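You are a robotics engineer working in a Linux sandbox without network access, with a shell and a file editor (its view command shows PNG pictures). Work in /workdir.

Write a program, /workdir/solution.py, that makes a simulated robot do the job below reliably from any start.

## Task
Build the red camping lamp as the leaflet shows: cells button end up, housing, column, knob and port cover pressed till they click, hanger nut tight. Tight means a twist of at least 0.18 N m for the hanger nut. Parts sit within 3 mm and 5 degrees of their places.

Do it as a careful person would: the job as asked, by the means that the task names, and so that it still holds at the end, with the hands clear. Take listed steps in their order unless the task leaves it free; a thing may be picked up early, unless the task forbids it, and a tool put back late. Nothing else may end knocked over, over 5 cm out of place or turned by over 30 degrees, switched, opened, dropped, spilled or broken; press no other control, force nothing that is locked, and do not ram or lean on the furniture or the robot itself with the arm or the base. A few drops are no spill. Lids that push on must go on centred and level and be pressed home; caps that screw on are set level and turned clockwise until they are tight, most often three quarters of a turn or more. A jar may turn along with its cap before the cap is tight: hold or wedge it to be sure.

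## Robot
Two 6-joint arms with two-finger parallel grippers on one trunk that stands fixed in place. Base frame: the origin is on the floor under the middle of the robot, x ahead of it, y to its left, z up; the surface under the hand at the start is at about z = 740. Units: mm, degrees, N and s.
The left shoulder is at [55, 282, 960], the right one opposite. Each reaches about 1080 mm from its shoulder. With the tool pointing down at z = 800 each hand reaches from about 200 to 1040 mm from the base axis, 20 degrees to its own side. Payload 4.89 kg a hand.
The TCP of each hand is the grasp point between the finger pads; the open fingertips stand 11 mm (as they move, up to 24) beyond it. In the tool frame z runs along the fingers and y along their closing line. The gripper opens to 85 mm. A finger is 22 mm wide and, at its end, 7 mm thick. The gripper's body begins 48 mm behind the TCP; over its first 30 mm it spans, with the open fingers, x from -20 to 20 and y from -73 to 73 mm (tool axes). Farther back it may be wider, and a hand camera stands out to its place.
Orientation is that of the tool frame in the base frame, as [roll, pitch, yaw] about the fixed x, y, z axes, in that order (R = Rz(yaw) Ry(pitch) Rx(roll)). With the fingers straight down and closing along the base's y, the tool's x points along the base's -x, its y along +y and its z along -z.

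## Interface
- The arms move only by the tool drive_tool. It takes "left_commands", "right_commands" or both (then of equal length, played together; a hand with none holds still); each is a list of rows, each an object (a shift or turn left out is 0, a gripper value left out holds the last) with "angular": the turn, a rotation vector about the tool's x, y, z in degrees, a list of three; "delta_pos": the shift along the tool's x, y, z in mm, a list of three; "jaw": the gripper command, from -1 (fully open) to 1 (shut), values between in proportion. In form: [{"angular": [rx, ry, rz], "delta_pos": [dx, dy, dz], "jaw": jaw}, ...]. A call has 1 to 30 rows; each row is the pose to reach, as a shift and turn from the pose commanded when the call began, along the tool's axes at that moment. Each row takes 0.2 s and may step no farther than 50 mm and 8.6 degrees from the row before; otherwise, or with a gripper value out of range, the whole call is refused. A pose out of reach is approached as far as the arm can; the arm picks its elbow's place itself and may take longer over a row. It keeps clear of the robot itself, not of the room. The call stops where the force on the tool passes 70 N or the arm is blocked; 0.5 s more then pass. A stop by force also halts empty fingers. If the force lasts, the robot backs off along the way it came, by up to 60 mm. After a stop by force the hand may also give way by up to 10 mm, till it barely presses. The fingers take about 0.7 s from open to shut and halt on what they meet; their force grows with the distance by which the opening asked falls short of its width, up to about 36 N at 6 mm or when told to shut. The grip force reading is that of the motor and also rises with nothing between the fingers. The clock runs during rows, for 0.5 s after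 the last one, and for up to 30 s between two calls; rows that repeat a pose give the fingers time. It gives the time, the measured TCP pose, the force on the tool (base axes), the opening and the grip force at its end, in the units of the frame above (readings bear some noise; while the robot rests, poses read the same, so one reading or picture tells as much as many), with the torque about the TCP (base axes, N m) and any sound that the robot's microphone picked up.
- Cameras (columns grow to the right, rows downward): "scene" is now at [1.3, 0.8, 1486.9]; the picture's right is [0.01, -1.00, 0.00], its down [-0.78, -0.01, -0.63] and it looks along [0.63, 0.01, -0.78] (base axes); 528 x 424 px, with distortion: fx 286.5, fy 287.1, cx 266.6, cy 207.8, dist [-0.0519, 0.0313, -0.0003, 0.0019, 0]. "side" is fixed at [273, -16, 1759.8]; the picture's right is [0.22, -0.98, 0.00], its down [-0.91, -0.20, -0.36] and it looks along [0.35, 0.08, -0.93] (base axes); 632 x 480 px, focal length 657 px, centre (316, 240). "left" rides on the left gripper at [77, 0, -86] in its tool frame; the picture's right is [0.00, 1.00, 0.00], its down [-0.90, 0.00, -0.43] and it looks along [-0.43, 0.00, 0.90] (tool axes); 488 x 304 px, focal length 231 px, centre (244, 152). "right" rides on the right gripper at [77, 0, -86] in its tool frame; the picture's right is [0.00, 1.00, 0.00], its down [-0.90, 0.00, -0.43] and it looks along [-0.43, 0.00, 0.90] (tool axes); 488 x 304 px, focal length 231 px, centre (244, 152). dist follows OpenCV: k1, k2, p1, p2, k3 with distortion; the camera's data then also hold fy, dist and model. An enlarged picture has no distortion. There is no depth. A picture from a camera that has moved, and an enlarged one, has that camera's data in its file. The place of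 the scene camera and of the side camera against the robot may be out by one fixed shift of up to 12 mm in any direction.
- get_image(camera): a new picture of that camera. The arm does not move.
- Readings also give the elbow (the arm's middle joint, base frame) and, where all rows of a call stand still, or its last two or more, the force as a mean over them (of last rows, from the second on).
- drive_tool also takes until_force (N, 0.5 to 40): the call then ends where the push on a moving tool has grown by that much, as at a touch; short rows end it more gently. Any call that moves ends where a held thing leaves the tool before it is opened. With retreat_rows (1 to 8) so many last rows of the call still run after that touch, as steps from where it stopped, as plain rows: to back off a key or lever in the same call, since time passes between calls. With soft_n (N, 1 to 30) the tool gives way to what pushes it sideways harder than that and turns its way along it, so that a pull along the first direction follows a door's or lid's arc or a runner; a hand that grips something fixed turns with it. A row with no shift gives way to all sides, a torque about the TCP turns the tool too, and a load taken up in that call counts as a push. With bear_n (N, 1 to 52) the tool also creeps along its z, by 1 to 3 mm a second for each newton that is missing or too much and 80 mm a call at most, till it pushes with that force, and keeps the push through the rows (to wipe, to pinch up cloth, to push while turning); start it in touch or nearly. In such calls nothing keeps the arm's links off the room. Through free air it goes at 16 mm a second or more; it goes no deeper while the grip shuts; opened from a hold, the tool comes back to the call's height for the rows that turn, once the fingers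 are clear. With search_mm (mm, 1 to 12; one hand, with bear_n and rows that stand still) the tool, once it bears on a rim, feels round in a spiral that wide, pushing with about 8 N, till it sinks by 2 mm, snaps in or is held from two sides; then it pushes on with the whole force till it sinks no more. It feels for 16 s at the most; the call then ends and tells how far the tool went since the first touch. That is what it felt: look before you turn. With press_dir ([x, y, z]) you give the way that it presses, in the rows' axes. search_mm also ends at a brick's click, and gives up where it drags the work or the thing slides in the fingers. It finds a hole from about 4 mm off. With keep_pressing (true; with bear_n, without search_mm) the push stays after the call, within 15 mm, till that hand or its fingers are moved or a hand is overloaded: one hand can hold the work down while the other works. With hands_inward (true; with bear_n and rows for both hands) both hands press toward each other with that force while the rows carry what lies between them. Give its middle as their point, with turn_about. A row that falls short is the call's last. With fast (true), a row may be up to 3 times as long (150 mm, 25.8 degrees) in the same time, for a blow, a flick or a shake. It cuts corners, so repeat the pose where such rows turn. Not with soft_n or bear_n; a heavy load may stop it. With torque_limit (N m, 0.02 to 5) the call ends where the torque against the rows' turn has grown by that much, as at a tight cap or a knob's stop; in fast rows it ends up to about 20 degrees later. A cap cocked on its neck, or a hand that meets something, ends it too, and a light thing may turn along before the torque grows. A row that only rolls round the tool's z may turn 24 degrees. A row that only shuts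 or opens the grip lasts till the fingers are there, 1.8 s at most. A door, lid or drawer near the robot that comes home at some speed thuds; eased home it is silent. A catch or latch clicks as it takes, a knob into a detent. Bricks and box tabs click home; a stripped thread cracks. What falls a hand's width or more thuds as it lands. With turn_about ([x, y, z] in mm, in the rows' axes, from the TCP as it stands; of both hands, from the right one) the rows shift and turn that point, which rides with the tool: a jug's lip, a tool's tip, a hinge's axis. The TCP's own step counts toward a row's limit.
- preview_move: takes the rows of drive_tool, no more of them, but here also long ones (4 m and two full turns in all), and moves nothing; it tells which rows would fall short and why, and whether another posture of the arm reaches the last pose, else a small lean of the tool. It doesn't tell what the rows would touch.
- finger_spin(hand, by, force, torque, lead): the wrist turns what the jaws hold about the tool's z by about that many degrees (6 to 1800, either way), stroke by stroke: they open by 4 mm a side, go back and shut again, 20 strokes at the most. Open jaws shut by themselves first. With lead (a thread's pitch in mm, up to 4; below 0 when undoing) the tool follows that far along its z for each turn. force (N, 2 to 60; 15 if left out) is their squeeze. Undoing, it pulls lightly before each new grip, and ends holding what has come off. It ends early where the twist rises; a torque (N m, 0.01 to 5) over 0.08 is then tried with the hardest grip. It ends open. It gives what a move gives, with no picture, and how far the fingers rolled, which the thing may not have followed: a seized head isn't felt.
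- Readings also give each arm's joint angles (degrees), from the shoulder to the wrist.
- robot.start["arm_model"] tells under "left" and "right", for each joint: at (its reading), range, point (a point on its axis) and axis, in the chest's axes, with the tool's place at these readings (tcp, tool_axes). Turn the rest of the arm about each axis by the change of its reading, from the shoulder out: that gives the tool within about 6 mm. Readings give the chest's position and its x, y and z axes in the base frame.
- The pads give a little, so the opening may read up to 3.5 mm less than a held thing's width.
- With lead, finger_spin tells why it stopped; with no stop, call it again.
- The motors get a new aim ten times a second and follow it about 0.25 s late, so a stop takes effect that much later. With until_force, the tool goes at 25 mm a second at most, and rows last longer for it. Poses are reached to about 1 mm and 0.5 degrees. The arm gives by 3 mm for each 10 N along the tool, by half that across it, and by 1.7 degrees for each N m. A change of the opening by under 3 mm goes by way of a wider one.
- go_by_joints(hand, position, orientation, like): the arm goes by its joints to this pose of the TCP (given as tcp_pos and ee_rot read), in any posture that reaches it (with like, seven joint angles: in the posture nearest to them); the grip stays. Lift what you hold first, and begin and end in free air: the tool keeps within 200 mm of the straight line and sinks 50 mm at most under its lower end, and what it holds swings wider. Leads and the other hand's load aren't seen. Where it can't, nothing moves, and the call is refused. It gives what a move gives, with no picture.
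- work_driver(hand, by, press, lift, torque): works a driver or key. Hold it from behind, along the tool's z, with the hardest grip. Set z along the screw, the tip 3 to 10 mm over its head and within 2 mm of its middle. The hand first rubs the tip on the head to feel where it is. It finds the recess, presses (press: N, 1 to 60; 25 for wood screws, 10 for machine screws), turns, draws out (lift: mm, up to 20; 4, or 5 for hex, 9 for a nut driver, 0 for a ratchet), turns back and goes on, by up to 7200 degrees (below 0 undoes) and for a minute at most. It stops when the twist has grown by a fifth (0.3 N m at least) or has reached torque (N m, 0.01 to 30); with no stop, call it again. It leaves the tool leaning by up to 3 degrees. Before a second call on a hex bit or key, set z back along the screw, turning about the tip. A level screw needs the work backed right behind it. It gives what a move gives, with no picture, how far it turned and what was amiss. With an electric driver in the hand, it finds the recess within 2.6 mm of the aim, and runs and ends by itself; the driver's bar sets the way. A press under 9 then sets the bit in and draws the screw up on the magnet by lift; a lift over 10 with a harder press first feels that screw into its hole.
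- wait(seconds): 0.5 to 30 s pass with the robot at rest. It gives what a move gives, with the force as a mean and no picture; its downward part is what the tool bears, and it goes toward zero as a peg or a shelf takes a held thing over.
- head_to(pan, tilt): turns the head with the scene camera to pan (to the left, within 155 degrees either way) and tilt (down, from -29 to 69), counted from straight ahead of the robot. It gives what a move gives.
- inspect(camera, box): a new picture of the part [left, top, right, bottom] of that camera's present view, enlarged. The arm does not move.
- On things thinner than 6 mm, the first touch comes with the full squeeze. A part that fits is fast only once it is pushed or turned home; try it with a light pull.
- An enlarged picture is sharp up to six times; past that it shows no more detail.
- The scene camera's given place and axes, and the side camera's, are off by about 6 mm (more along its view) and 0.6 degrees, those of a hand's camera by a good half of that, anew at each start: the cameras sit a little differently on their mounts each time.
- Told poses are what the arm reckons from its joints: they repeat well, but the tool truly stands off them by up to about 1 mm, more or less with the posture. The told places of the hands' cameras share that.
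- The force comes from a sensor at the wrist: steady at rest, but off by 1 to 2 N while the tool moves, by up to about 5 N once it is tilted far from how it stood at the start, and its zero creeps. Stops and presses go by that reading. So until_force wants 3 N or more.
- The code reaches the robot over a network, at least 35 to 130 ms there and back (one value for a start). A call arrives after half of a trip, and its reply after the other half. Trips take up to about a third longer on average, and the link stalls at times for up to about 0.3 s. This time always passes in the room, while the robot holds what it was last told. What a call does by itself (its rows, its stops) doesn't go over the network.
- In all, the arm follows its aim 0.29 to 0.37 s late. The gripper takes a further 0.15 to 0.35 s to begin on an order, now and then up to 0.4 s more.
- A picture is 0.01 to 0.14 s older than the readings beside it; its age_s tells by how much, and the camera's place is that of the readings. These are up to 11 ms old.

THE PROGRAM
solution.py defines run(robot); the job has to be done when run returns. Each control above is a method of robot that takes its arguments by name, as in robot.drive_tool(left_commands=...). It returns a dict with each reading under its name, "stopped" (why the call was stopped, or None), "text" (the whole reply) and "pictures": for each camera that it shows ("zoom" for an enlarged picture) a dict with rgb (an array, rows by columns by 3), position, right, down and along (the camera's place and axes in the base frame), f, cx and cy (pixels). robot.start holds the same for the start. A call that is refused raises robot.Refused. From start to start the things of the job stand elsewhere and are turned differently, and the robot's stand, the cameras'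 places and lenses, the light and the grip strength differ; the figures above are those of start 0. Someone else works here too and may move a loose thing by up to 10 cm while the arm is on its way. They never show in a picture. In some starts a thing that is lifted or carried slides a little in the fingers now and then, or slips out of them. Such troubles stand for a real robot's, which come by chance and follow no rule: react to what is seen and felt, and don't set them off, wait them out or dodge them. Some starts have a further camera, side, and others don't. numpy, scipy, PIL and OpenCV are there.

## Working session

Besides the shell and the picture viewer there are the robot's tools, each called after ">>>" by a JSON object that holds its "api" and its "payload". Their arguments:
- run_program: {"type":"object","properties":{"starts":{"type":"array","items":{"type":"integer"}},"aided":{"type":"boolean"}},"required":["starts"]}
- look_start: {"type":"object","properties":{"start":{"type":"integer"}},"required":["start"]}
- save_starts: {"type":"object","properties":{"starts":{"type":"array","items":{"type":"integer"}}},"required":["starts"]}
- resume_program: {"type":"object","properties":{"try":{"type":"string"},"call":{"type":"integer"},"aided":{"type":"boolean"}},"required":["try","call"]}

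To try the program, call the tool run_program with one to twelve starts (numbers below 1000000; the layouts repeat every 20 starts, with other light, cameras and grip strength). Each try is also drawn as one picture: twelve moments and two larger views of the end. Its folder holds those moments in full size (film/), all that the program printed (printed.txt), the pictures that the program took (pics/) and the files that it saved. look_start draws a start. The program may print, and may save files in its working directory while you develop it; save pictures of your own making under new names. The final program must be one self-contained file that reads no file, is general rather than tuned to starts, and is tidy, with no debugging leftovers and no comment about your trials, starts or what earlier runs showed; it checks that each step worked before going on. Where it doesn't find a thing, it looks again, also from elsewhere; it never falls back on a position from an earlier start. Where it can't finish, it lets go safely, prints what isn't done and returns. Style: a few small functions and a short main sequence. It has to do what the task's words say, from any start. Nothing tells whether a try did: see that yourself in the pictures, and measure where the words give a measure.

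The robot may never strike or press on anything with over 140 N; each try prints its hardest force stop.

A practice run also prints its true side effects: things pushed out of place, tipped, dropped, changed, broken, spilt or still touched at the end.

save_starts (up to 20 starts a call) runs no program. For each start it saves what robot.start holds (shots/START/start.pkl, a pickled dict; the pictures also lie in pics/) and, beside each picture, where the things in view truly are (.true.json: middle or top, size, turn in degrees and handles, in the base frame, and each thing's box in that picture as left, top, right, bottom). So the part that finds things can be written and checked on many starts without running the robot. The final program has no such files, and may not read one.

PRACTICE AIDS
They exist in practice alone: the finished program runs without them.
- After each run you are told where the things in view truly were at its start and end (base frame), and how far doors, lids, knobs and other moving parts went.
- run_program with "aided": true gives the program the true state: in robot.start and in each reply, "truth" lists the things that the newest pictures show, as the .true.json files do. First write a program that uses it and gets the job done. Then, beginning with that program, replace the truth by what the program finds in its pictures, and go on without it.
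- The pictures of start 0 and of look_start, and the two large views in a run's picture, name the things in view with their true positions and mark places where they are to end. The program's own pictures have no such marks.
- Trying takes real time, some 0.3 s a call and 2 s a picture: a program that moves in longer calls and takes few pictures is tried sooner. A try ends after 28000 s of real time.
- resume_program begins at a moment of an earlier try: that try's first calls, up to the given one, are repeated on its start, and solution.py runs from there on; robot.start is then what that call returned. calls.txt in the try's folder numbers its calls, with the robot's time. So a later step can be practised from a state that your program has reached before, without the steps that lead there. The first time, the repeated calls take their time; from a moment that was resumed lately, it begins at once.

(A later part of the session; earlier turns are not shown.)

```bash
cd /workdir && sed -n 1,520p solution.py
```

```text
"""Builds the camping lamp. Lengths are in mm, angles in degrees, poses are 4 x 4 matrices."""
from collections import namedtuple
from contextlib import suppress
from dataclasses import dataclass, field
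from functools import cached_property, lru_cache, partial
from itertools import product

import cv2
import numpy as np
from numpy.linalg import inv, norm
from scipy.spatial import ConvexHull
from scipy.spatial.transform import Rotation

TABLE = 740.0


class Failed(Exception):
    """A step did not work."""


# ---------------------------------------------------------------- poses and shapes

def pose(shift=(0, 0, 0), turn=(0, 0, 0)):
    matrix = np.eye(4)
    matrix[:3, :3] = Rotation.from_rotvec(turn, degrees=True).as_matrix()
    matrix[:3, 3] = shift
    return matrix


def level(shift, yaw=0.0):
    return pose(shift, (0, 0, yaw))


def yaws(step, span=360):
    return [level((0, 0, 0), yaw) for yaw in range(0, span, step)]


def top_down(place, yaw=0.0):
    """The pose of a tool that points straight down."""
    return level(place, yaw) @ pose(turn=(0, 180, 0))


def raised(frame, by):
    return pose((0, 0, by)) @ frame


def apply(frame, points):
    return np.asarray(points, float) @ frame[:3, :3].T + frame[:3, 3]


def turn_of(frame):
    return Rotation.from_matrix(frame[:3, :3]).as_rotvec(degrees=True)


def apart(first, second):
    """The distance and the angle between two poses."""
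    change = inv(first) @ second
    return np.array([norm(change[:3, 3]), norm(turn_of(change))])


def heading(vector):
    return np.degrees(np.arctan2(vector[1], vector[0]))


def circle(radius, z, x=0.0, y=0.0, corners=40):
    angles = np.arange(corners) * 2 * np.pi / corners
    return np.c_[x + radius * np.cos(angles), y + radius * np.sin(angles), np.full(corners, z)]


def oblong(width, depth, z, x=0.0, y=0.0, rounding=0.0):
    points = []
    for quarter, (sx, sy) in enumerate([(1, 1), (-1, 1), (-1, -1), (1, -1)]):
        for angle in (quarter + np.linspace(0, 1, 5 if rounding else 1)) * np.pi / 2:
            points.append([x + sx * (width / 2 - rounding) + rounding * np.cos(angle),
                           y + sy * (depth / 2 - rounding) + rounding * np.sin(angle), z])
    return np.array(points)


def cylinder(radius, bottom, top, top_radius=None, **place):
    return circle(radius, bottom, **place), circle(top_radius or radius, top, **place)


def block(width, depth, bottom, top, **place):
    return oblong(width, depth, bottom, **place), oblong(width, depth, top, **place)


def upright(outline):
    """Stands a level outline up in the x-z plane: y becomes z and z becomes -y."""
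    return apply(pose(turn=(90, 0, 0)), outline)


class Shape:
    """Convex solids, each between two outlines, and further outlines that show on them."""

    def __init__(self, solids, marks=()):
        self.solids, self.marks = list(solids), list(marks)
        self.outlines = [line for solid in self.solids for line in solid] + self.marks
        self.corners = np.vstack([np.vstack(solid) for solid in self.solids])
        self.size = np.ptp(self.corners, axis=0).max()
        self.planes = [np.unique(ConvexHull(np.vstack(solid)).equations.round(4), axis=0)
                       for solid in self.solids]

    @cached_property
    def points(self):
        """Points along all edges."""
        lines = [(line, np.roll(line, -1, 0)) for line in self.outlines] + self.solids
        return np.vstack([np.linspace(start, end, int(norm(end - start, axis=1).max() / 6) + 2).reshape(-1, 3)
                          for start, end in lines])

    def joined(self, other, at):
        return Shape(self.solids + [[apply(at, line) for line in solid] for solid in other.solids],
                     self.marks + [apply(at, line) for line in other.marks])

    def distance(self, points):
        """How far each point lies outside the shape, at the least."""
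        return np.min([(points @ p[:, :3].T + p[:, 3]).max(1) for p in self.planes], axis=0)

    def hides(self, points, eye, margin=-0.15):
        """Which points lie behind or inside the shape, seen from the eye."""
        hidden = np.zeros(len(points), bool)
        for planes in self.planes:
            rate = (eye - points) @ planes[:, :3].T + 1e-9
            meets = (margin - points @ planes[:, :3].T - planes[:, 3]) / rate
            enters, leaves = np.where(rate < 0, meets, 0), np.where(rate > 0, meets, 1)
            hidden |= enters.max(1).clip(0) < leaves.min(1)
        return hidden

    def edges(self, eye, step):
        """Points on the edges that the eye sees, and the edges' directions there."""
        starts, ends = list(self.outlines), [np.roll(line, -1, 0) for line in self.outlines]
        for low, high in self.solids:
            facing = (np.cross(np.roll(low, -1, 0) - low, high - low) * (eye - low)).sum(1) > 0
            border = facing != np.roll(facing, 1)
            starts.append(low[border])
            ends.append(high[border])
        starts = np.vstack(starts)
        spans = np.vstack(ends) - starts
        lengths = norm(spans, axis=1)
        total = np.r_[0, lengths.cumsum()]
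        along = np.arange(step / 2, total[-1], step)
        index = np.searchsorted(total, along) - 1
        ways = spans[index] / lengths[index, None]
        points = starts[index] + ways * (along - total[index])[:, None]
        seen = ~self.hides(points, eye)
        return points[seen], ways[seen]


def crowding(shape, at, others, room=15.0):
    """A cost for coming nearer to the others (shapes with poses) than this; infinite where they touch."""
    cost = 0.0
    corners = apply(at, shape.corners)
    for other, frame in others:
        box = apply(frame, other.corners)
        if max((box.min(0) - corners.max(0)).max(), (corners.min(0) - box.max(0)).max()) < room:
            gap = min(room, other.distance(apply(inv(frame) @ at, shape.points)).min(),
                      shape.distance(apply(inv(at) @ frame, other.points)).min())
            cost += (room / gap - 1) if gap > 1 else np.inf
    return cost


def best(rated):
    """Of pairs of a rating and a value, the one with the highest rating."""
    return max(rated, key=lambda pair: pair[0])


def cheapest(options, cost):
    """The option with the least cost, or None if all costs are infinite."""
    return best([(-np.inf, None)] + [(-cost(option), option) for option in options])[1]

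# ---------------------------------------------------------------- the things on the table
# Each shape has its origin under its middle and z up, as it stands in the finished lamp.

AXIS = -18.0
ROUND = 15
THREAD, PITCH, TIGHT = 5.7, 1.0, 0.18  # the nut's way down, the way for each turn, and the twist in N m
LEAFLET = Shape([(oblong(420, 193, 0), oblong(420, 4, 265))])
CELL_STAND = Shape([block(200, 50, 0, 21)])
COLUMN_STAND = Shape([block(50, 50, 0, 15)])
BASE = Shape([block(120, 86, 3, 25, rounding=7), cylinder(2.9, 25, 35, x=40, y=-20, corners=16)],
             [circle(33.5, 32, AXIS), circle(9.65, 25, AXIS - 12.5, 7), circle(9.65, 25, AXIS + 12.5, 7),
              oblong(30.7, 2.6, 25, AXIS, -14.4), oblong(12.7, 5.15, 25, 40, 20)])
CELL = Shape([cylinder(9.15, 0.5, 64.3)], [circle(7.3, 65), circle(3.7, 65.5)])
BOARD = Shape([block(30, 1.8, 0, 56), block(14, 9.8, 39, 53)],
              [upright(oblong(8, 10, 2.9, -7, 28)), upright(oblong(7, 6, 2.9, 6.5, 28))]
              + [upright(oblong(2.4, 7.4, 0.95, x, 4)) for x in np.arange(-11, 12, 4.4)])
COVER = Shape([block(11.8, 4.4, 0.8, 7, rounding=1), block(18, 12, 8, 16, rounding=2.6)],
              [oblong(10.2, 2.8, 0), *block(16, 10, 7, 17, rounding=1.6)])
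KNOB = Shape([cylinder(10.5, 0, 14.5)], [circle(9, 16), circle(3.2, 0)])
HOUSING = Shape([cylinder(29, 1.2, 65)], [circle(25.9, 0), circle(27.8, 0), circle(27.6, 65)])
COLUMN = Shape([cylinder(5.9, 0, 9), cylinder(8.95, 9, 84.2), cylinder(2.9, 84.2, 104.5, corners=16)],
               [circle(8.2, 85)])
RING = Shape([cylinder(18, 0, 12)], [circle(9.75, 0), circle(18, 2.1), circle(18, 9.9), circle(9.75, 12)])
CONE = Shape([cylinder(21, 0, 8), cylinder(21, 8, 19, 12.5)], [circle(9.8, 0), circle(9.8, 19)])
DIFFUSER = Shape([cylinder(26, 0, 74)], [circle(23.4, 0), circle(23.4, 74)])
HOOD = Shape([cylinder(29, 0, 8), cylinder(29, 8, 12, 10)], [circle(4.6, 0), circle(3.7, 12)])
NUT = Shape([cylinder(14.05, 0, 12, corners=12), [upright(line) for line in cylinder(12, -3, 3, y=25.5)]],
            [upright(circle(8, side, y=25.5)) for side in (-3, 3)])

# Blueness, greenness and brightness, as logarithms against the table's.
COLOURS = {"dark": (-0.15, -0.02, -1.1), "pale": (-0.2, -0.01, -0.05), "green": (0.05, 0.4, -0.3),
           "blue": (0.55, -0.03, -0.4), "red": (-1.2, -0.45, -0.9), "yellow": (-1.3, 0.4, 0.1),
           "brown": (-1.0, 0.03, -0.5)}
PALE, WARM = 1, (4, 5, 6)

# How a thing may rest: its turn from upright, and how high over the table.
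STANDS, OVERTURNED, LIES = ((0, 0, 0), 0), ((180, 0, 0), 0), ((90, 0, 0), 0)
ON_EDGE, ON_SLANT, IN_STAND = ((0, 90, 0), 0), ((128, 0, 0), 0), ((0, 0, 0), 7)
ON_CHIP, ON_EYE = ((-84, 0, 0), 0), ((113, 0, 0), 0)


@dataclass(eq=False)
class Thing:
    name: str
    shape: Shape
    colours: tuple
    symmetry: int  # the least turn about its z after which it looks the same
    rests: tuple  # the likeliest first
    at: np.ndarray = field(default=None, init=False)
    rating: float = field(default=0.0, init=False)  # how well it showed there in the last survey

    @property
    def corners(self):
        return apply(self.at, self.shape.corners)

    @property
    def middle(self):
        return (self.corners.min(0) + self.corners.max(0)) / 2

    def ways_to_rest(self):
        """For each rest, its odds and its poses at all yaws, with the middle over the origin."""
        for turn, height in self.rests:
            points = apply(pose(turn=turn), self.shape.points)
            low, high = points.min(0), points.max(0)
            rest = pose((*-(low + high)[:2] / 2, TABLE + height - min(0, low[2])), turn)
            odds = 1.3 if (turn, height) == self.rests[0] else 1
            yield odds, [at @ rest for at in yaws(15, self.symmetry if abs(rest[2, 2]) > 0.9 else 360)]


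@dataclass(eq=False)
class Part(Thing):
    seat: tuple  # where its origin belongs on the base
    entry: float  # how far over its seat it first meets the lamp
    grip: float  # how far over its origin the fingertips hold it for mounting
    clicks: bool = False
    touched: bool = False
    sought_at: np.ndarray = None  # where a hand has set out for it and not got it
    astray: bool = False  # it has fallen on or against something
    boxed_in: bool = False  # no hand has room to grip it

    @property
    def turns(self):
        """The turns about its z in which it can be gripped and mounted."""
        return yaws(ROUND if self.shape is NUT else self.symmetry)


def parts_in_order():
    """The parts in the order of the leaflet."""
    tumbles = (STANDS, OVERTURNED, LIES)
    return [
        Part("first cell", CELL, ("green",), ROUND, tumbles, (AXIS - 12.5, 7, 5.5), 19.5, 48),
        Part("second cell", CELL, ("green",), ROUND, tumbles, (AXIS + 12.5, 7, 5.5), 19.5, 48),
        Part("board", BOARD, ("blue",), 360, (ON_CHIP, ON_EDGE), (AXIS, -14.4, 9.5), 15.5, 40),
        Part("port cover", COVER, ("pale", "dark"), 180, (*tumbles, ON_EDGE), (40, 20, 19), 6, 10, clicks=True),
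        Part("knob", KNOB, ("yellow",), ROUND, tumbles, (40, -20, 26), 10, 8, clicks=True),
        Part("housing", HOUSING, ("red",), ROUND, tumbles, (AXIS, 0, 26.3), 48, 42, clicks=True),
        Part("column", COLUMN, ("pale",), ROUND, (IN_STAND, STANDS, LIES), (AXIS, 0, 77.3), 9, 58, clicks=True),
        Part("ring", RING, ("dark",), ROUND, (STANDS, LIES), (AXIS, 0, 86.2), 96, 4),
        Part("cone", CONE, ("pale", "dark"), ROUND, (STANDS, OVERTURNED, ON_SLANT), (AXIS, 0, 98.2), 84, 2),
        Part("diffuser", DIFFUSER, ("pale", "dark"), ROUND, (STANDS, LIES), (AXIS, 0, 86.2), 96, 52),
        Part("hood", HOOD, ("red",), ROUND, tumbles, (AXIS, 0, 161), 21, 2),
        Part("nut", NUT, ("dark",), 180, (STANDS, LIES, ON_EDGE, ON_EYE), (AXIS, 0, 178.8), 4, 3),
    ]

# ---------------------------------------------------------------- measuring in pictures

class View:
    """A picture, the pose of its camera, and the shapes (with poses) that stand in its way."""

    def __init__(self, picture, camera, blockers=()):
        self.camera, self.blockers, self.clear = camera, list(blockers), None
        self.rgb = picture["rgb"].astype(np.float32)
        self.smooth = cv2.GaussianBlur(self.rgb, (0, 0), 0.8)
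        self.size = np.array(self.rgb.shape[1::-1])
        self.focal, self.centre = picture["f"], np.array([picture["cx"], picture["cy"]]) - 0.5

    def project(self, points, frame=np.eye(4)):
        local = apply(inv(self.camera) @ frame, points)
        return local[..., :2] / local[..., 2:].clip(1) * self.focal + self.centre

    def scale(self, point):
        """Pixels for each mm at this point."""
        return self.focal / apply(inv(self.camera), point)[2]

    def on_level(self, pixels, height):
        """The points at this height that show in these pixels."""
        eye, rays = self.camera[:3, 3], (pixels - self.centre) / self.focal @ self.camera[:3, :2].T + self.camera[:3, 2]
        return eye + rays * (height - eye[2]) / rays[..., 2:]

    def covered(self, groups, at=np.eye(4), margin=0):
        """The mask of the pixels that these groups of points enclose."""
        mask = np.zeros(self.size[::-1], np.uint8)
        for points in groups:
            outline = cv2.convexHull((self.project(points, at).clip(-9e3, 9e3) * 8).astype(np.int32))
            cv2.fillConvexPoly(mask, outline, 1, shift=3)
            if margin:
                cv2.polylines(mask, [outline], True, 1, round(2 * margin), shift=3)
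        return mask

    def silhouette(self, shape, at, margin=0):
        return self.covered(map(np.vstack, shape.solids), at, margin)

    def table_points(self):
        bare = cv2.erode((self.colours < 0).astype(np.uint8), np.ones((13, 13)))
        return self.on_level(4 * np.argwhere(bare[::4, ::4])[:, ::-1], TABLE)

    def begin_search(self, table, blockers=()):
        """Clears the pixels between these points of the table, except for the blockers'."""
        ahead = table[apply(inv(self.camera), table)[:, 2] > 100]
        self.clear = self.covered([ahead] if len(ahead) else [])
        for blocker in (*self.blockers, *blockers):
            self.block(*blocker)

    def block(self, shape, at):
        self.clear &= ~self.silhouette(shape, at, 3)

    @cached_property
    def colours(self):
        """For each pixel the index of its colour, or -1 for the table and the pale fringes of warm colours.
        Whatever the camera's cast, the table is the bluest of the large surfaces."""
        red, green, blue = np.log(self.smooth + 4).transpose(2, 0, 1)
        tones = np.dstack([blue - red, green - (red + blue) / 2, green])
        lit = tones[green >= np.median(green) - 0.5]
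        bluest = np.median(lit[lit[:, 0] >= np.percentile(lit[:, 0], 75)], axis=0)
        usual = np.median(lit[(np.abs(lit - bluest) < (0.1, 0.05, 0.6)).all(1)], axis=0)
        table = (np.abs(tones - usual) < (0.06, 0.04, 0.5)).all(2)
        blurred = cv2.blur(np.dstack([(tones - usual) * table[..., None], table]).astype(np.float32), (41, 41))
        tones -= usual + blurred[..., :3] / (blurred[..., 3:] + 0.02)
        plain = ((tones > (-0.07, -0.06, -0.36)) & (tones < (0.12, 0.06, 0.2))).all(2)
        misfit = [(((tones - tone) * (1, 2.5, 0.6)) ** 2).sum(2) for tone in COLOURS.values()]
        index = np.argmin(misfit, axis=0)
        warm = cv2.dilate(np.isin(index, WARM).astype(np.uint8), np.ones((5, 5))) > 0
        return np.where(plain | warm & (index == PALE), -1, index)

    def showing(self, colours):
        wanted = np.array([name in colours for name in COLOURS] + [False], np.uint8)
        return wanted[self.colours] & self.clear

    def edges(self, shape, at):
        """The shape's edge points that show in the picture, their pixels and the normals there."""
        eye = self.camera[:3, 3]
        step = 4 / self.scale(apply(at, shape.corners.mean(0)))
        points, ways = shape.edges(apply(inv(at), eye), step)
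        pixels = self.project(points, at)
        seen = ((pixels > 4) & (pixels < self.size - 5)).all(1)
        for blocker, frame in self.blockers:
            seen &= ~blocker.hides(apply(inv(frame) @ at, points), apply(inv(frame), eye), 0.4)
        normals = (self.project(points + 0.1 * ways, at) - pixels)[:, ::-1] * [1, -1]
        normals /= norm(normals, axis=1, keepdims=True) + 1e-9
        return points[seen], pixels[seen], normals[seen]

    def find_edges(self, pixels, normals, reach):
        """How far along each normal the picture has an edge, and how strong that is."""
        offsets = np.arange(-reach - 2, reach + 2.1, 0.5)
        lines = pixels[:, None] + offsets[:, None] * normals[:, None]
        aside = (normals[:, ::-1] * [1.5, -1.5])[:, None]
        profile = sum(sampled(self.smooth, lines + side * aside) for side in (-1, 0, 1)) / 3
        slope = norm(profile[:, 4:] - profile[:, :-4], axis=2) / 2
        before, here, after, offsets = slope[:, :-2], slope[:, 1:-1], slope[:, 2:], offsets[3:-3]
        merit = ((here >= before) & (here > after)) * np.sqrt(here) * np.exp(-(offsets / reach) ** 2)
        best = np.arange(len(pixels)), merit.argmax(1)
        bend = np.minimum(before - 2 * here + after, -1e-6)
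        return (offsets + 0.25 * (before - after) / bend)[best], here[best] * (merit[best] > 0)


def sampled(image, pixels):
    return cv2.remap(image, pixels.astype(np.float32), None, cv2.INTER_LINEAR,
                     borderMode=cv2.BORDER_REPLICATE)


def varied(at, pivot, change):
    """The pose after a shift and turn along the pivot frame's axes."""
    return pivot @ pose(change[:3], change[3:]) @ inv(pivot) @ at


def grid(x=(0,), y=(0,), z=(0,), rx=(0,), ry=(0,), rz=(0,)):
    """All changes of a pose that are made of these shifts and turns."""
    return np.array(list(product(x, y, z, rx, ry, rz)), float)


def coarse_fits(view, shape, at, pivot, changes, blur):
    """Of these changes of the pose, a few unlike ones that lay the shape's edges best on the picture's."""
    points, _, normals = view.edges(shape, at)
    if len(points) < 10:
        return [np.zeros(6)]
    points, normals = (part[::len(part) // 150 + 1] for part in (points, normals))
    sigma = max(1.0, blur * view.scale(apply(at, points.mean(0))))
    image = cv2.GaussianBlur(view.rgb, (0, 0), sigma)
    turns = Rotation.from_rotvec(changes[:, 3:], degrees=True).as_matrix()
    pixels = view.project(apply(inv(pivot) @ at, points) @ turns.transpose(0, 2, 1) + changes[:, None, :3], pivot)
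    slope = norm(sampled(image, pixels + sigma * normals) - sampled(image, pixels - sigma * normals), axis=2)
    scores, peaks = np.minimum(slope, 30).sum(1), []
    fair = scores >= 0.85 * scores.max()
    while fair.any() and len(peaks) < 3:
        peaks.append(np.where(fair, scores, -1).argmax())
        fair &= norm(pixels - pixels[peaks[-1]], axis=2).mean(1) > 4 * sigma
    return changes[peaks]


Fit = namedtuple("Fit", "at share merit")


def fit(view, shape, at, pivot, spread, change=None, reaches=(1.5, 1.0, 0.6, 0.4, 0.3)):
    """Lays the shape's edges on the picture's. The spread tells how far the pose may be off,
    along and about the pivot's axes. Gives the pose, the share of edge points that were found,
    and by how many those outnumber the others."""
    spread = np.maximum(spread, 1e-3)
    change = np.zeros(6) if change is None else change.copy()
    for reach in reaches:
        now = varied(at, pivot, change)
        points, pixels, normals = view.edges(shape, now)
        if len(points) < 10:
            return Fit(at, 0.0, -np.inf)
        scale = view.scale(apply(now, points.mean(0)))
        found, strength = view.find_edges(pixels, normals, max(2, round(reach * scale)))
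        rates = np.array([((view.project(points, varied(at, pivot, change + 0.01 * axis)) - pixels)
                           * normals).sum(1) / 0.01 for axis in np.eye(6)]).T
        trust = np.clip((strength - 2) / 8, 0, 1) * min(1, 30 / len(points)) / (0.3 + 0.03 * scale) ** 2
        step = np.zeros(6)
        for _ in range(6):
            weights = trust / (1 + ((found - rates @ step) / max(0.6, reach * scale / 3)) ** 2)
            prior = 1 / (spread ** 2 + ((change + step) / 3) ** 2)
            step = np.linalg.solve(rates.T @ (rates * weights[:, None]) + np.diag(prior),
                                   rates.T @ (found * weights) - prior * change)
        change += step
    met = (np.abs(found - rates @ step) < max(1.0, 0.25 * scale)) & (strength > 2.5)
    return Fit(varied(at, pivot, change), met.mean(), (2 * met - 1).sum())


def search(view, shape, at, pivot, spread, changes, blur=0.55, **options):
    """The best fit that starts from one of these changes of the pose."""
    fits = [fit(view, shape, at, pivot, spread, change, **options)
            for change in coarse_fits(view, shape, at, pivot, changes, blur)]
    return max(fits, key=lambda found: found.merit)


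# ---------------------------------------------------------------- finding things

def matches(view, thing):
    """For each patch of the thing's colours and each way it may rest: the rest's odds and a pose."""
    mask = cv2.morphologyEx(view.showing(thing.colours), cv2.MORPH_CLOSE, np.ones((5, 5)))
    for outline in cv2.findContours(mask, cv2.RETR_EXTERNAL, cv2.CHAIN_APPROX_SIMPLE)[0]:
        if cv2.contourArea(outline) < 20:
            continue
        patch = cv2.drawContours(np.zeros_like(mask), [outline], 0, 1, -1) & view.clear
        for odds, poses in thing.ways_to_rest():
            overlap, at = best(covering(view, thing.shape, at, patch) for at in poses)
            if overlap > 0.3:
                yield odds, at


def covering(view, shape, at, patch):
    """Slides the shape over the table till it covers the patch. Gives their overlap and the pose."""
    def middle(mask):
        moments = cv2.moments(mask, True)
        return view.on_level(np.array([moments["m10"], moments["m01"]]) / max(1, moments["m00"]), height)

    height = TABLE + min(30, np.ptp(apply(at, shape.corners)[:, 2]) / 2)
    aim = middle(patch)
    at = pose((*aim[:2], 0)) @ at
    for _ in range(4):
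        mask = view.silhouette(shape, at) & view.clear
        overlap = cv2.countNonZero(mask & patch) / max(1, cv2.countNonZero(mask | patch))
        shift = aim - middle(mask)
        if overlap < 0.1 or norm(shift) < 1.5:
            break
        at = pose(shift) @ at
    return overlap, at


def likeness(views, masks, shape, at):
    """How well the masks fill the shape's silhouettes and stay out of a band round them, up to 1.
    Being hidden, or in few views, counts a little against it."""
    counts = [(0, 40, 0, 0, 40)]
    for view, mask in zip(views, masks):
        whole = view.silhouette(shape, at)
        if cv2.countNonZero(whole):
            band = view.silhouette(shape, at, 6 * view.scale(at[:3, 3])) & view.clear & ~whole
            areas = whole & mask, whole & view.clear, whole, band & mask, band
            counts.append([cv2.countNonZero(area) for area in areas])
    filled, shown, whole, spilt, band = np.sum(counts, axis=0)
    return filled / (0.8 * shown + 0.2 * whole + 0.5 * whole / max(1, len(counts) - 1)) - spilt / band


def climb(rate, shape, at, axes):
    """Shifts and turns the shape along these of the six axes while its rating grows. Gives the rating and the pose."""
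    score, step = rate(at), shape.size / 6
    while step > 1:
        pivot = pose(apply(at, shape.corners).mean(0))
        changes = np.diag([step] * 3 + [150 * step / shape.size] * 3)[axes]
        rival, moved = best((rate(moved), moved) for moved in (varied(at, pivot, c) for c in (*changes, *-changes)))
        score, at, step = (rival, moved, step) if rival > score else (score, at, step / 2)
    return score, at


def find(views, thing):
    """The rating and the pose on the table, or None, in which the thing fits its colours in all views best."""
    rate = partial(likeness, views, [view.showing(thing.colours) for view in views], thing.shape)
    guesses = [match for view in views for match in matches(view, thing)]
    guesses += [] if thing.at is None else [(1.6, thing.at)]
    guesses.sort(key=lambda guess: -guess[0] * rate(guess[1]))
    climbed = [(odds, *climb(rate, thing.shape, at, [0, 1, 5])) for odds, at in guesses[:4]]
    return best([(0.2, None)] + [(odds * score, at) for odds, score, at in climbed])


def claim(views, thing, reach=None):
    """Tells whether the thing is found, within this reach of its last pose. If so, its pixels leave the search."""
    thing.rating, at = find(views, thing)
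    if at is None or reach and apart(at, thing.at)[0] > reach:
        return False
    thing.at = at
```

```bash
cd /workdir && sed -n 520,980p solution.py
```

```text
    thing.at = at
    for view in views:
        view.block(thing.shape, at)
    return True


def hot_spots(views, masks, table, blur):
    """The points over the table on which the masks of the most views agree."""
    low, high = table.min(0), table.max(0)
    points = np.moveaxis(np.mgrid[low[0]:high[0]:6, low[1]:high[1]:6, TABLE + 6:TABLE + 200:6], 0, -1)
    votes = sum(sampled(np.pad(cv2.GaussianBlur(mask - np.float32(0.1) * view.clear, (0, 0), blur), 1),
                        view.project(points.reshape(len(points), -1, 3)) + 1) for view, mask in zip(views, masks))
    return points.reshape(-1, 3)[votes.ravel().argsort()[-500:]]


def find_astray(views, part, table, lamp):
    """The rating and the pose, on the lamp or on something low, in which the part fits its colour best."""
    def rated(at):
        corners = apply(at, shape.corners[::3])
        off_lamp = lamp.shape.distance(apply(inv(lamp.at), corners)).min()
        afloat = min(off_lamp - 10, corners[:, 2].min() - TABLE - 25)
        return likeness(views, masks, shape, at) - max(0, -off_lamp - 2, afloat) / 50, at

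    shape, chance, middle = part.shape, np.random.default_rng(0), pose(part.shape.corners.mean(0))
    masks = [cv2.morphologyEx(view.showing(part.colours[:1]), cv2.MORPH_OPEN, np.ones((3, 3))) for view in views]
    guesses = [rated(pose(spot, chance.uniform(-180, 180, 3)) @ inv(middle))
               for spot in hot_spots(views, masks, table, shape.size / 10)]
    for step in np.geomspace(0.2, 0.01, 14):
        guesses = sorted(guesses, key=lambda guess: guess[0])[-round(3 + 100 * step):]
        changes = chance.normal(0, step, (len(guesses), 8, 6)) * np.repeat([shape.size, 200], 3)
        guesses = [best([guess] + [rated(varied(guess[1], guess[1] @ middle, change)) for change in tries])
                   for guess, tries in zip(guesses, changes)]
    return best(guesses)


def settle(view, shape, at, reach, yaw):
    """Fits a shape that rests on the table within so many mm and degrees of this pose."""
    pivot = pose(apply(at, shape.corners).mean(0))
    step = max(0.7, reach / 10)
    shifts = np.arange(-reach, reach + 0.1, step)
    changes = grid(shifts, shifts, rz=np.unique(np.linspace(-yaw, yaw, 5)))
    found = search(view, shape, at, pivot, (reach, reach, 0.2, 0, 0, yaw), changes, 0.6 * step,
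                   reaches=(2 * step, step, 0.6, 0.4, 0.3))
    return found if abs(found.at[2, 3] - at[2, 3]) < 4 else Fit(at, 0.0, -np.inf)


def recognise(view, thing):
    """Of all ways in which the thing may rest near its expected place, the one that fits best."""
    place, fits = pose((*thing.middle[:2], 0)), []
    for odds, poses in thing.ways_to_rest():
        reach = 8 if abs(poses[0][2, 2]) > 0.9 else max(8, thing.shape.size / 7)
        fits += [(odds, settle(view, thing.shape, place @ at, reach, 6 * (len(poses) > 1))) for at in poses]
    return best((odds * found.merit, found) for odds, found in fits)[1]

# ---------------------------------------------------------------- the hands

CLEARANCE = 9.0  # by how much the open fingers are wider than a part
WALLS = np.array([(0, -1), (1, -1), (1, 0), (1, 1)])  # toward the right wall, a post, the back wall and a post
CAMERA = pose((77, 0, -86), (0, -25.57, 0)) @ pose(turn=(0, 0, 90))


def tip(opening):
    """How far the fingertips stand beyond the TCP."""
    return np.sqrt(57.5 ** 2 - (opening / 2 - 5.65) ** 2) - 33.65


def pads(opening):
    outline = np.vstack([oblong(22, 37.4, 0, rounding=5)[:10], oblong(22, 37.4, 0)[2:]])
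    faces = [(-opening / 2 - 6.7, -opening / 2 - 0.1), (opening / 2 + 0.1, opening / 2 + 6.7)]
    return Shape([[upright(outline + [0, tip(opening) - 18.7, face]) for face in pair] for pair in faces])


def pad_carriers(opening):
    backs = [block(15, 8, -50, tip(opening) - 5, y=side * (opening / 2 + 10)) for side in (-1, 1)]
    links = [block(36, 36, -60, tip(opening) - 38, y=side * (opening / 2 + 18)) for side in (-1, 1)]
    return Shape(backs + links)


@lru_cache(None)
def fingers(opening):
    return Shape(pads(opening).solids + pad_carriers(opening).solids)


@lru_cache(None)
def gripper(opening):
    """The whole hand, with its camera and the wrist."""
    return Shape(fingers(opening).solids + [block(40, 146, -78, -48), block(152, 76, -150, -70, x=19),
                                            cylinder(48, -300, -150, corners=12)])


def axes_of(picture):
    frame = pose(picture["position"])
    frame[:3, :3] = Rotation.from_matrix(np.c_[picture["right"], picture["down"], picture["along"]]).as_matrix()
    return frame


def between(start, end, step):
    """Poses from after the start to the end, at most so many mm and 8 degrees apart."""
    change = inv(start) @ end
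    shift, turn = change[:3, 3], turn_of(change)
    count = int(max(norm(shift) / step, norm(turn) / 8)) + 1
    return [start @ pose(shift * k / count, turn * k / count) for k in range(1, count + 1)]


def jaw_for(opening):
    return float(np.clip(1 - (opening + 0.3) / 42.6, -1, 1)) if opening else 1.0


class Hand:
    def __init__(self, robot, name):
        self.robot, self.name = robot, name
        self.side = 1 if name == "left" else -1
        self.shoulder = np.add(robot.start["chest position"], robot.start["arm_model"][name]["point"][0])
        self.home = top_down((400, 430 * self.side, 1000))
        self.limits = np.inf  # how far it may go toward the walls; the survey measures that
        self.mount, self.clicked = CAMERA, False
        self.part = self.hold = self.width = None  # what it holds, its pose in the tool's frame and its width
        self.stance = None  # a pose of the tool in which that part can be put down
        self.read(robot.start, top_down((0, 0, 0)))

    def read(self, reply, aim):
        """Takes in the readings. Their angles are coarse, so the aim's turn counts where they agree."""
        self.reply = reply
        self.tool = pose(reply[self.name + "_tcp_pos"])
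        self.tool[:3, :3] = Rotation.from_euler("xyz", reply[self.name + "_ee_rot"], degrees=True).as_matrix()
        if norm(turn_of(inv(aim) @ self.tool)) < 0.8:
            self.tool[:3, :3] = aim[:3, :3]
        self.opening = reply[self.name + "_opening"]
        self.force = np.array(reply[self.name + "_wrist_force"])
        self.twist = abs(reply[self.name + "_moment"][2])
        return reply

    @property
    def held(self):
        """The pose of the part in the hand."""
        return self.tool @ self.hold

    @property
    def bulk(self):
        """The shape of the hand with what it holds."""
        shape = gripper(round(self.opening))
        return shape.joined(self.part.shape, self.hold) if self.part else shape

    @property
    def roll(self):
        return self.posture(self.tool)[2]

    def posture(self, tool):
        """For a pose of the tool: the forearm's end, the sine of the wrist's bend and the last joint's angle."""
        wrist = apply(tool, (0, 0, -242)) - self.shoulder
        heading = np.arctan2(wrist[1], wrist[0]) + self.side * np.arcsin(min(1, 133 / norm(wrist[:2])))
        across = np.array([-np.sin(heading), np.cos(heading), 0])
        link = np.cross(tool[:3, 2], across)
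        forearm = self.shoulder + wrist + self.side * 133 * across - 100 * link / norm(link)
        return forearm, norm(link), np.degrees(np.arctan2(link @ tool[:3, 1], -link @ tool[:3, 0]))

    def reaches(self, tool):
        forearm, bend, roll = self.posture(tool)
        return 220 < norm(forearm - self.shoulder) < 805 and bend > 0.4 and abs(roll) < 170

    def effort(self, tool):
        """A cost for the turn of the last joint to this pose; infinite out of reach or near a wall."""
        forearm, _, roll = self.posture(tool)
        points = np.vstack([forearm - (0, 40, 0), apply(tool, gripper(85).corners)])
        if (points[:, :2] @ WALLS.T > self.limits).any() or not self.reaches(tool):
            return np.inf
        return abs(roll) / 150 + abs(roll - self.roll) / 300

    def swing(self, start, end):
        """Poses from the start to the end, along which the last joint turns evenly."""
        first, last = self.posture(start)[2], self.posture(end)[2]
        count = int(max(norm(end[:3, 3] - start[:3, 3]) / 44, abs(last - first) / 6.5,
                        norm(end[:3, 2] - start[:3, 2]) * 13)) + 1
        path = [start]
        for share in np.arange(1, count + 1) / count:
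            mixed = start + share * (end - start)
            lean = Rotation.align_vectors([mixed[:3, 2]], [path[-1][:3, 2]])[0]
            tool = pose(mixed[:3, 3])
            tool[:3, :3] = lean.as_matrix() @ path[-1][:3, :3]
            path.append(tool @ level((0, 0, 0), first + share * (last - first) - self.posture(tool)[2]))
        return path[1:]

    def drive(self, rows, aim=None, **options):
        try:
            reply = self.robot.drive_tool(**{self.name + "_commands": rows}, **options)
        except self.robot.Refused as refusal:
            raise Failed(refusal) from None
        self.read(reply, self.tool if aim is None else aim)
        self.clicked |= "snap" in reply["text"]
        if self.part and self.opening < max(self.width - 5, 0.7):
            part, self.part = self.part, None
            self.set_opening(self.width + CLEARANCE)
            raise Failed(f"the {part.name} slipped out")
        return reply

    def move(self, *goals, step=45, opening=None, **options):
        """Goes through these poses in straight lines. Only a limit among the options may stop it."""
        path = [self.tool]
        for goal in goals:
            path += between(path[-1], goal, step)
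        path = path[1:] + [path[-1]]
        jaw = {} if opening is None else {"jaw": jaw_for(opening)}
        origin = self.tool
        for first in range(0, len(path), 20):
            changes = [inv(origin) @ goal for goal in path[first:first + 20]]
            rows = [{"delta_pos": list(change[:3, 3]), "angular": list(turn_of(change)), **jaw} for change in changes]
            origin = origin @ changes[-1]
            if self.drive(rows, origin, **options)["stopped"]:
                if options:
                    return
                raise Failed(self.reply["stopped"])

    def feel(self, goal):
        """Goes slowly to the goal or to a touch."""
        self.move(goal, step=4, until_force=4)

    def press(self, force, **options):
        """Pushes along the fingers."""
        self.drive([{}] * 6, bear_n=force, **options)

    def spin(self, angle):
        """Turns the last joint alone."""
        self.drive([{"angular": [0, 0, turned]} for turned in np.linspace(0, angle, int(abs(angle) / 23) + 2)])

    def set_opening(self, opening):
        self.drive([{"jaw": jaw_for(opening)}])

    def take(self, part, at, grasp):
        """Shuts the fingers on the part at this pose, which centres it between them."""
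        self.set_opening(0)
        if self.opening < 1 or abs(self.opening + 1 - grasp.width) > 3 and not part.astray:
            self.set_opening(grasp.width + CLEARANCE)
            raise Failed(f"the fingers missed the {part.name}")
        self.part, self.hold, self.width, self.stance = part, inv(self.tool) @ at, self.opening, self.tool
        self.hold[1, 3] = inv(grasp.tool)[1, 3]
        part.touched, part.sought_at, part.astray = True, None, False

    def let_go(self, height, width=0):
        """Opens the fingers a little over their hold or this width, and lifts their tips to this height."""
        self.part, slack = None, max(0, self.force[2]) / 2  # a push leaves the aim deeper than the tool
        self.set_opening(max(self.opening, width) + CLEARANCE)
        lowest = apply(self.tool, pads(self.opening).corners)[:, 2].min()
        self.move(raised(self.tool, max(0, height - lowest) + slack), step=20)

    def picture(self, box):
        """An enlarged picture from the hand's camera, in which the fingers and their load are in the way."""
        picture = self.robot.inspect(camera=self.name, box=[int(side) for side in box])["pictures"]["zoom"]
        self.tool[:3, :3] = axes_of(picture)[:3, :3] @ CAMERA[:3, :3].T
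        load = [(self.part.shape, self.held)] if self.part else []
        return View(picture, self.tool @ self.mount, [(fingers(round(self.opening, 1)), self.tool.copy())] + load)

    def look(self, points, margin, blockers=()):
        """A picture of these points and a margin round them."""
        local = apply(inv(self.tool @ self.mount), points)
        pixels = local[:, :2] / local[:, 2:].clip(20) * 231 + [244, 152]
        border = 231 * margin / local[:, 2].clip(20).min()
        view = self.picture([*(pixels.min(0) - border).clip(0, [448, 264]),
                             *(pixels.max(0) + border).clip(40, [488, 304])])
        view.blockers += blockers
        return view

    def calibrate(self):
        """Finds how the camera truly sits on the hand, from the open fingers in its picture."""
        shape, self.mount = pads(self.opening), CAMERA
        for reach in (9, 1):
            view = self.look(apply(self.tool, shape.corners), reach + 5)
            view.blockers.clear()
            shifts = range(-reach, reach + 1)
            fits = [search(view, shape, self.tool, view.camera, (4, 4, 4, 0.3, 0.3, 0.3), grid(shifts, shifts, [2 * z]))
                    for z in shifts]
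            share, seen = best((found.share, found.at) for found in fits)
            self.mount = inv(seen) @ view.camera
        if share < 0.6:
            raise Failed(f"the {self.name} camera doesn't see its fingers")

# ---------------------------------------------------------------- the table

class Bench:
    """The two hands, and what is known of the things on the table."""

    def __init__(self, robot):
        self.hands = Hand(robot, "left"), Hand(robot, "right")
        self.leaflet = Thing("leaflet", LEAFLET, ("pale", "dark", "red"), 180, (STANDS,))
        self.lamp = Thing("base", BASE, ("dark",), 360, (STANDS,))
        self.parts, self.table = parts_in_order(), None
        # In the order of the search: what is large or plain in colour comes first, and the first cell after its twin.
        self.things = [self.leaflet, self.lamp, Thing("cell stand", CELL_STAND, ("brown",), 180, (STANDS,)),
                       *sorted(self.parts[::-1], key=lambda part: (part.shape in (CONE, COVER), -part.shape.size)),
                       Thing("column stand", COLUMN_STAND, ("brown",), 90, (STANDS,))]

    @property
    def clicked(self):
        """Whether the part that is next in turn has been heard to click."""
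        return any(hand.clicked for hand in self.hands)

    def other(self, hand):
        return self.hands[hand is self.hands[0]]

    def holder(self, part):
        return next((hand for hand in self.hands if hand.part is part), None)

    def obstacles(self, *but):
        return [(thing.shape, thing.at) for thing in self.things
                if thing.at is not None and thing not in but and not self.holder(thing)]

    def overhead(self, hand, tool, shape):
        """The tool's pose when lifted over all but the leaflet, and drawn in as far as the reach requires."""
        top = max([TABLE + 110] + [apply(at, other.corners)[:, 2].max() for other, at in self.obstacles(self.leaflet)])
        tool = raised(tool, max(0, top + 25 - apply(tool, shape.corners)[:, 2].min()))
        inward = (hand.shoulder - tool[:3, 3]) * [1, 1, 0]
        poses = [pose(inward * pull / norm(inward)) @ tool for pull in range(0, 200, 20)]
        return next(filter(hand.reaches, poses), tool)

    def travel(self, hand, goal, opening=None):
        """Goes up, across and down to the goal, well clear of everything."""
        shape, other = hand.bulk, self.other(hand)
        obstacles = self.obstacles() + [(other.bulk, other.tool)]
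        start, end = self.overhead(hand, hand.tool, shape), self.overhead(hand, goal, shape)
        detours = [top_down((x, y * hand.side, max(start[2, 3], end[2, 3]))) for x, y in ((480, 150), (600, 400))]
        routes = [hand.swing(start, end)] + [hand.swing(start, via) + hand.swing(via, end) for via in detours]
        route = cheapest(routes, lambda route: sum(
            0.05 + crowding(shape, tool, obstacles, 22) if hand.reaches(tool) else np.inf for tool in route))
        if route is None:
            raise Failed(f"the {hand.name} hand finds no free way")
        hand.move(start, *route, goal, opening=opening)

    def park(self, hand):
        if apart(hand.tool, hand.home)[0] > 20:
            self.travel(hand, hand.home)

    def visit(self, hand, goal, opening=None):
        """Travels to the goal with the other hand out of the way."""
        self.park(self.other(hand))
        self.travel(hand, goal, opening)

    def sweep(self, yaw):
        """Pictures of the whole table from high up."""
        views = []
        for hand in self.hands:
            for x, y in ((470, 385), (620, 385), (760, 385), (760, 130), (620, 130), (470, 130)):
                station = top_down((x, y * hand.side, 1040), yaw)
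                if hand.reaches(station):
                    self.visit(hand, station, None if hand.part else 85)
                    views.append(hand.picture((50, 0, 438, 242)))
        return views

    def measure_table(self, views):
        """Finds how far the table goes, leaving out its far corners, where posts stand."""
        table = np.vstack([view.table_points() for view in views])
        outward = table[:, :2] @ WALLS.T
        limits = outward.max(0) + (-5, -90, 15, -90)
        self.table = table[(outward < limits).all(1)]
        for hand in self.hands:
            hand.limits = limits

    def survey(self, views):
        """Finds the things in these pictures. Those that haven't moved claim their pixels first."""
        self.measure_table(views)
        for view in views:
            view.begin_search(self.table)
        sought = [thing for thing in self.things if not self.holder(thing)]
        unmoved = [thing for thing in sought if thing.at is not None and claim(views, thing, 20)]
        for thing in sought:
            if thing not in unmoved and not claim(views, thing):
                thing.at = None

    def trace(self, views, part):
        """Seeks a part that has fallen on or against something."""
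        pieces = [(BASE, self.lamp.at, ("dark",))] + [(piece.shape, self.lamp.at @ pose(piece.seat), piece.colours)
                                                      for piece in self.parts if piece not in self.things]
        loose = [(thing.shape, thing.at, thing.colours) for thing in self.things if thing not in (part, self.lamp)]
        alike = [(shape, at) for shape, at, colours in pieces + loose
                 if at is not None and (part.colours[0] in colours or shape is CELL and part.shape is COVER)]
        for view in views:
            view.begin_search(self.table, alike)
        rating, at = find_astray(views, part, self.table, self.lamp)
        if rating > 0.3:
            part.at, part.astray = at, True

    def examine(self, hand, thing):
        """Finds from close by how the thing rests."""
        found = recognise(hand.look(thing.corners, 14, self.obstacles(thing)), thing)
        if found.share < (0.35 if thing is self.lamp else 0.47):
            raise Failed(f"the {thing.name} is not where it was")
        thing.at = cheapest([found.at @ turn for turn in yaws(thing.symmetry)], lambda at: apart(at, thing.at)[1])

    def add(self, part):
        """Takes the part as a piece of the lamp."""
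        self.things.remove(part)
        self.lamp.shape = self.lamp.shape.joined(part.shape, inv(self.lamp.at) @ part.at)
        self.lamp.colours += part.colours
        for hand in self.hands:
            hand.clicked = False

# ---------------------------------------------------------------- getting a part into a hand

# The tool's pose in the part's frame, the width between the pads, and how far these reach over the part.
Grasp = namedtuple("Grasp", "tool width depth")


def grasp_at(part, tips):
    """The grasp with the fingertips at this pose in the part's frame."""
    points = apply(inv(tips), part.shape.points)
    points = points[(np.abs(points[:, 0]) < 11) & (points[:, 2] < 0)]
    half = np.abs(points[:, 1]).max(initial=0)
    depth = min(-points[side * points[:, 1] > half - 1.5, 2].min(initial=0) for side in (-1, 1))
    return Grasp(tips @ pose((0, 0, -tip(min(85, 2 * half)))), 2 * half, depth)


def mounting_grasps(part):
    """From the part's upper end. The board is held off its middle, so that the fingers pass the cells."""
    tips = top_down((0, -3, part.grip), 90) if part.shape is BOARD else top_down((0, 0, part.grip))
    return [grasp_at(part, turn @ tips) for turn in part.turns]


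def passing_grasps(part):
    """From above, on the lower end of a part that lies or is overturned."""
    hilt = part.grip - 3.5 if part.grip >= 8 else 7
    if part.at[2, 2] < -0.7:
        return [grasp_at(part, turn @ pose((0, 0, min(hilt, 15)))) for turn in yaws(min(part.symmetry, 90))]
    x, y, z = apply(part.at, (0, 0, min(hilt - 11, part.shape.size / 2)))
    place = x, y, max(TABLE + 1.2, z - 12)
    return [grasp_at(part, inv(part.at) @ top_down(place, heading(part.at[:, 2]) + yaw)) for yaw in (0, 180)]


def shifting_grasps(part):
    """Leaning if need be; a part that lies may also be taken near an end, or by its highest bit."""
    standing, lying = part.at[2, 2] > 0.7, abs(part.at[2, 2]) < 0.7
    height = part.at[2, 3] + part.grip if standing else part.middle[2] - 12
    end, top = np.ptp(part.shape.corners[:, 2]) / 2 - 5, part.corners[:, 2].max()
    spots = [(0, height), *product((-end, end) if lying else (), (height, top - 3.2))]
    frame = level((*part.middle[:2], 0), heading(part.at[:, 2 if lying else 0]))
    turns = yaws(15 if standing and len(part.turns) > 2 else 90)
    places = [pose((x, 0, max(z, TABLE + 1.2 + abs(lean) / 5.5))) @ turn @ pose(turn=(0, 180 + lean, 0))
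              for (x, z), turn, lean in product(spots, turns, (0, -10, 10, -20, 20, -35, 35))]
    return [grasp_at(part, inv(part.at) @ frame @ place) for place in places]


def rescuing_grasps(part, aside):
    """From any side, at several points along the axis of a part that has gone astray or lies in a tight place.
    The fingers either lean, or hold it so many mm off their middle."""
    leans = (0,) if aside else (0, -20, 20, -35, 35, -50, 50)
    length, top = part.shape.corners[:, 2].max(), part.corners[:, 2].max()
    spots = apply(part.at, [(0, 0, z) for z in np.linspace(4, length - 4, int(length / 15) + 2)])
    spots = [(x, y, max(z + rise, top - 28)) for (x, y, z), rise in product(spots, (-2, 3))]
    places = [level((x, y, max(z, TABLE + 1.2 + abs(lean) / 5.5)), heading(part.at[:, 2])) @ turn
              @ pose((aside, 0, 0), (0, 180 + lean, 0))
              for (x, y, z), turn, lean in product(spots, yaws(15), leans)]
    return [grasp_at(part, inv(part.at) @ place) for place in places]


def hover(part, grasp):
    """The tool's pose over the part, from where it looks at it."""
    tool = part.at @ grasp.tool
    return raised(tool, max(part.corners[:, 2].max() + 35, TABLE + 90) + tip(grasp.width) - tool[2, 3])


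def grasp_cost(bench, hand, part, grasp):
    tool = part.at @ grasp.tool
    if grasp.width > 70 or grasp.depth < 2 or not (hand.reaches(tool) and hand.reaches(hover(part, grasp))):
        return np.inf
```

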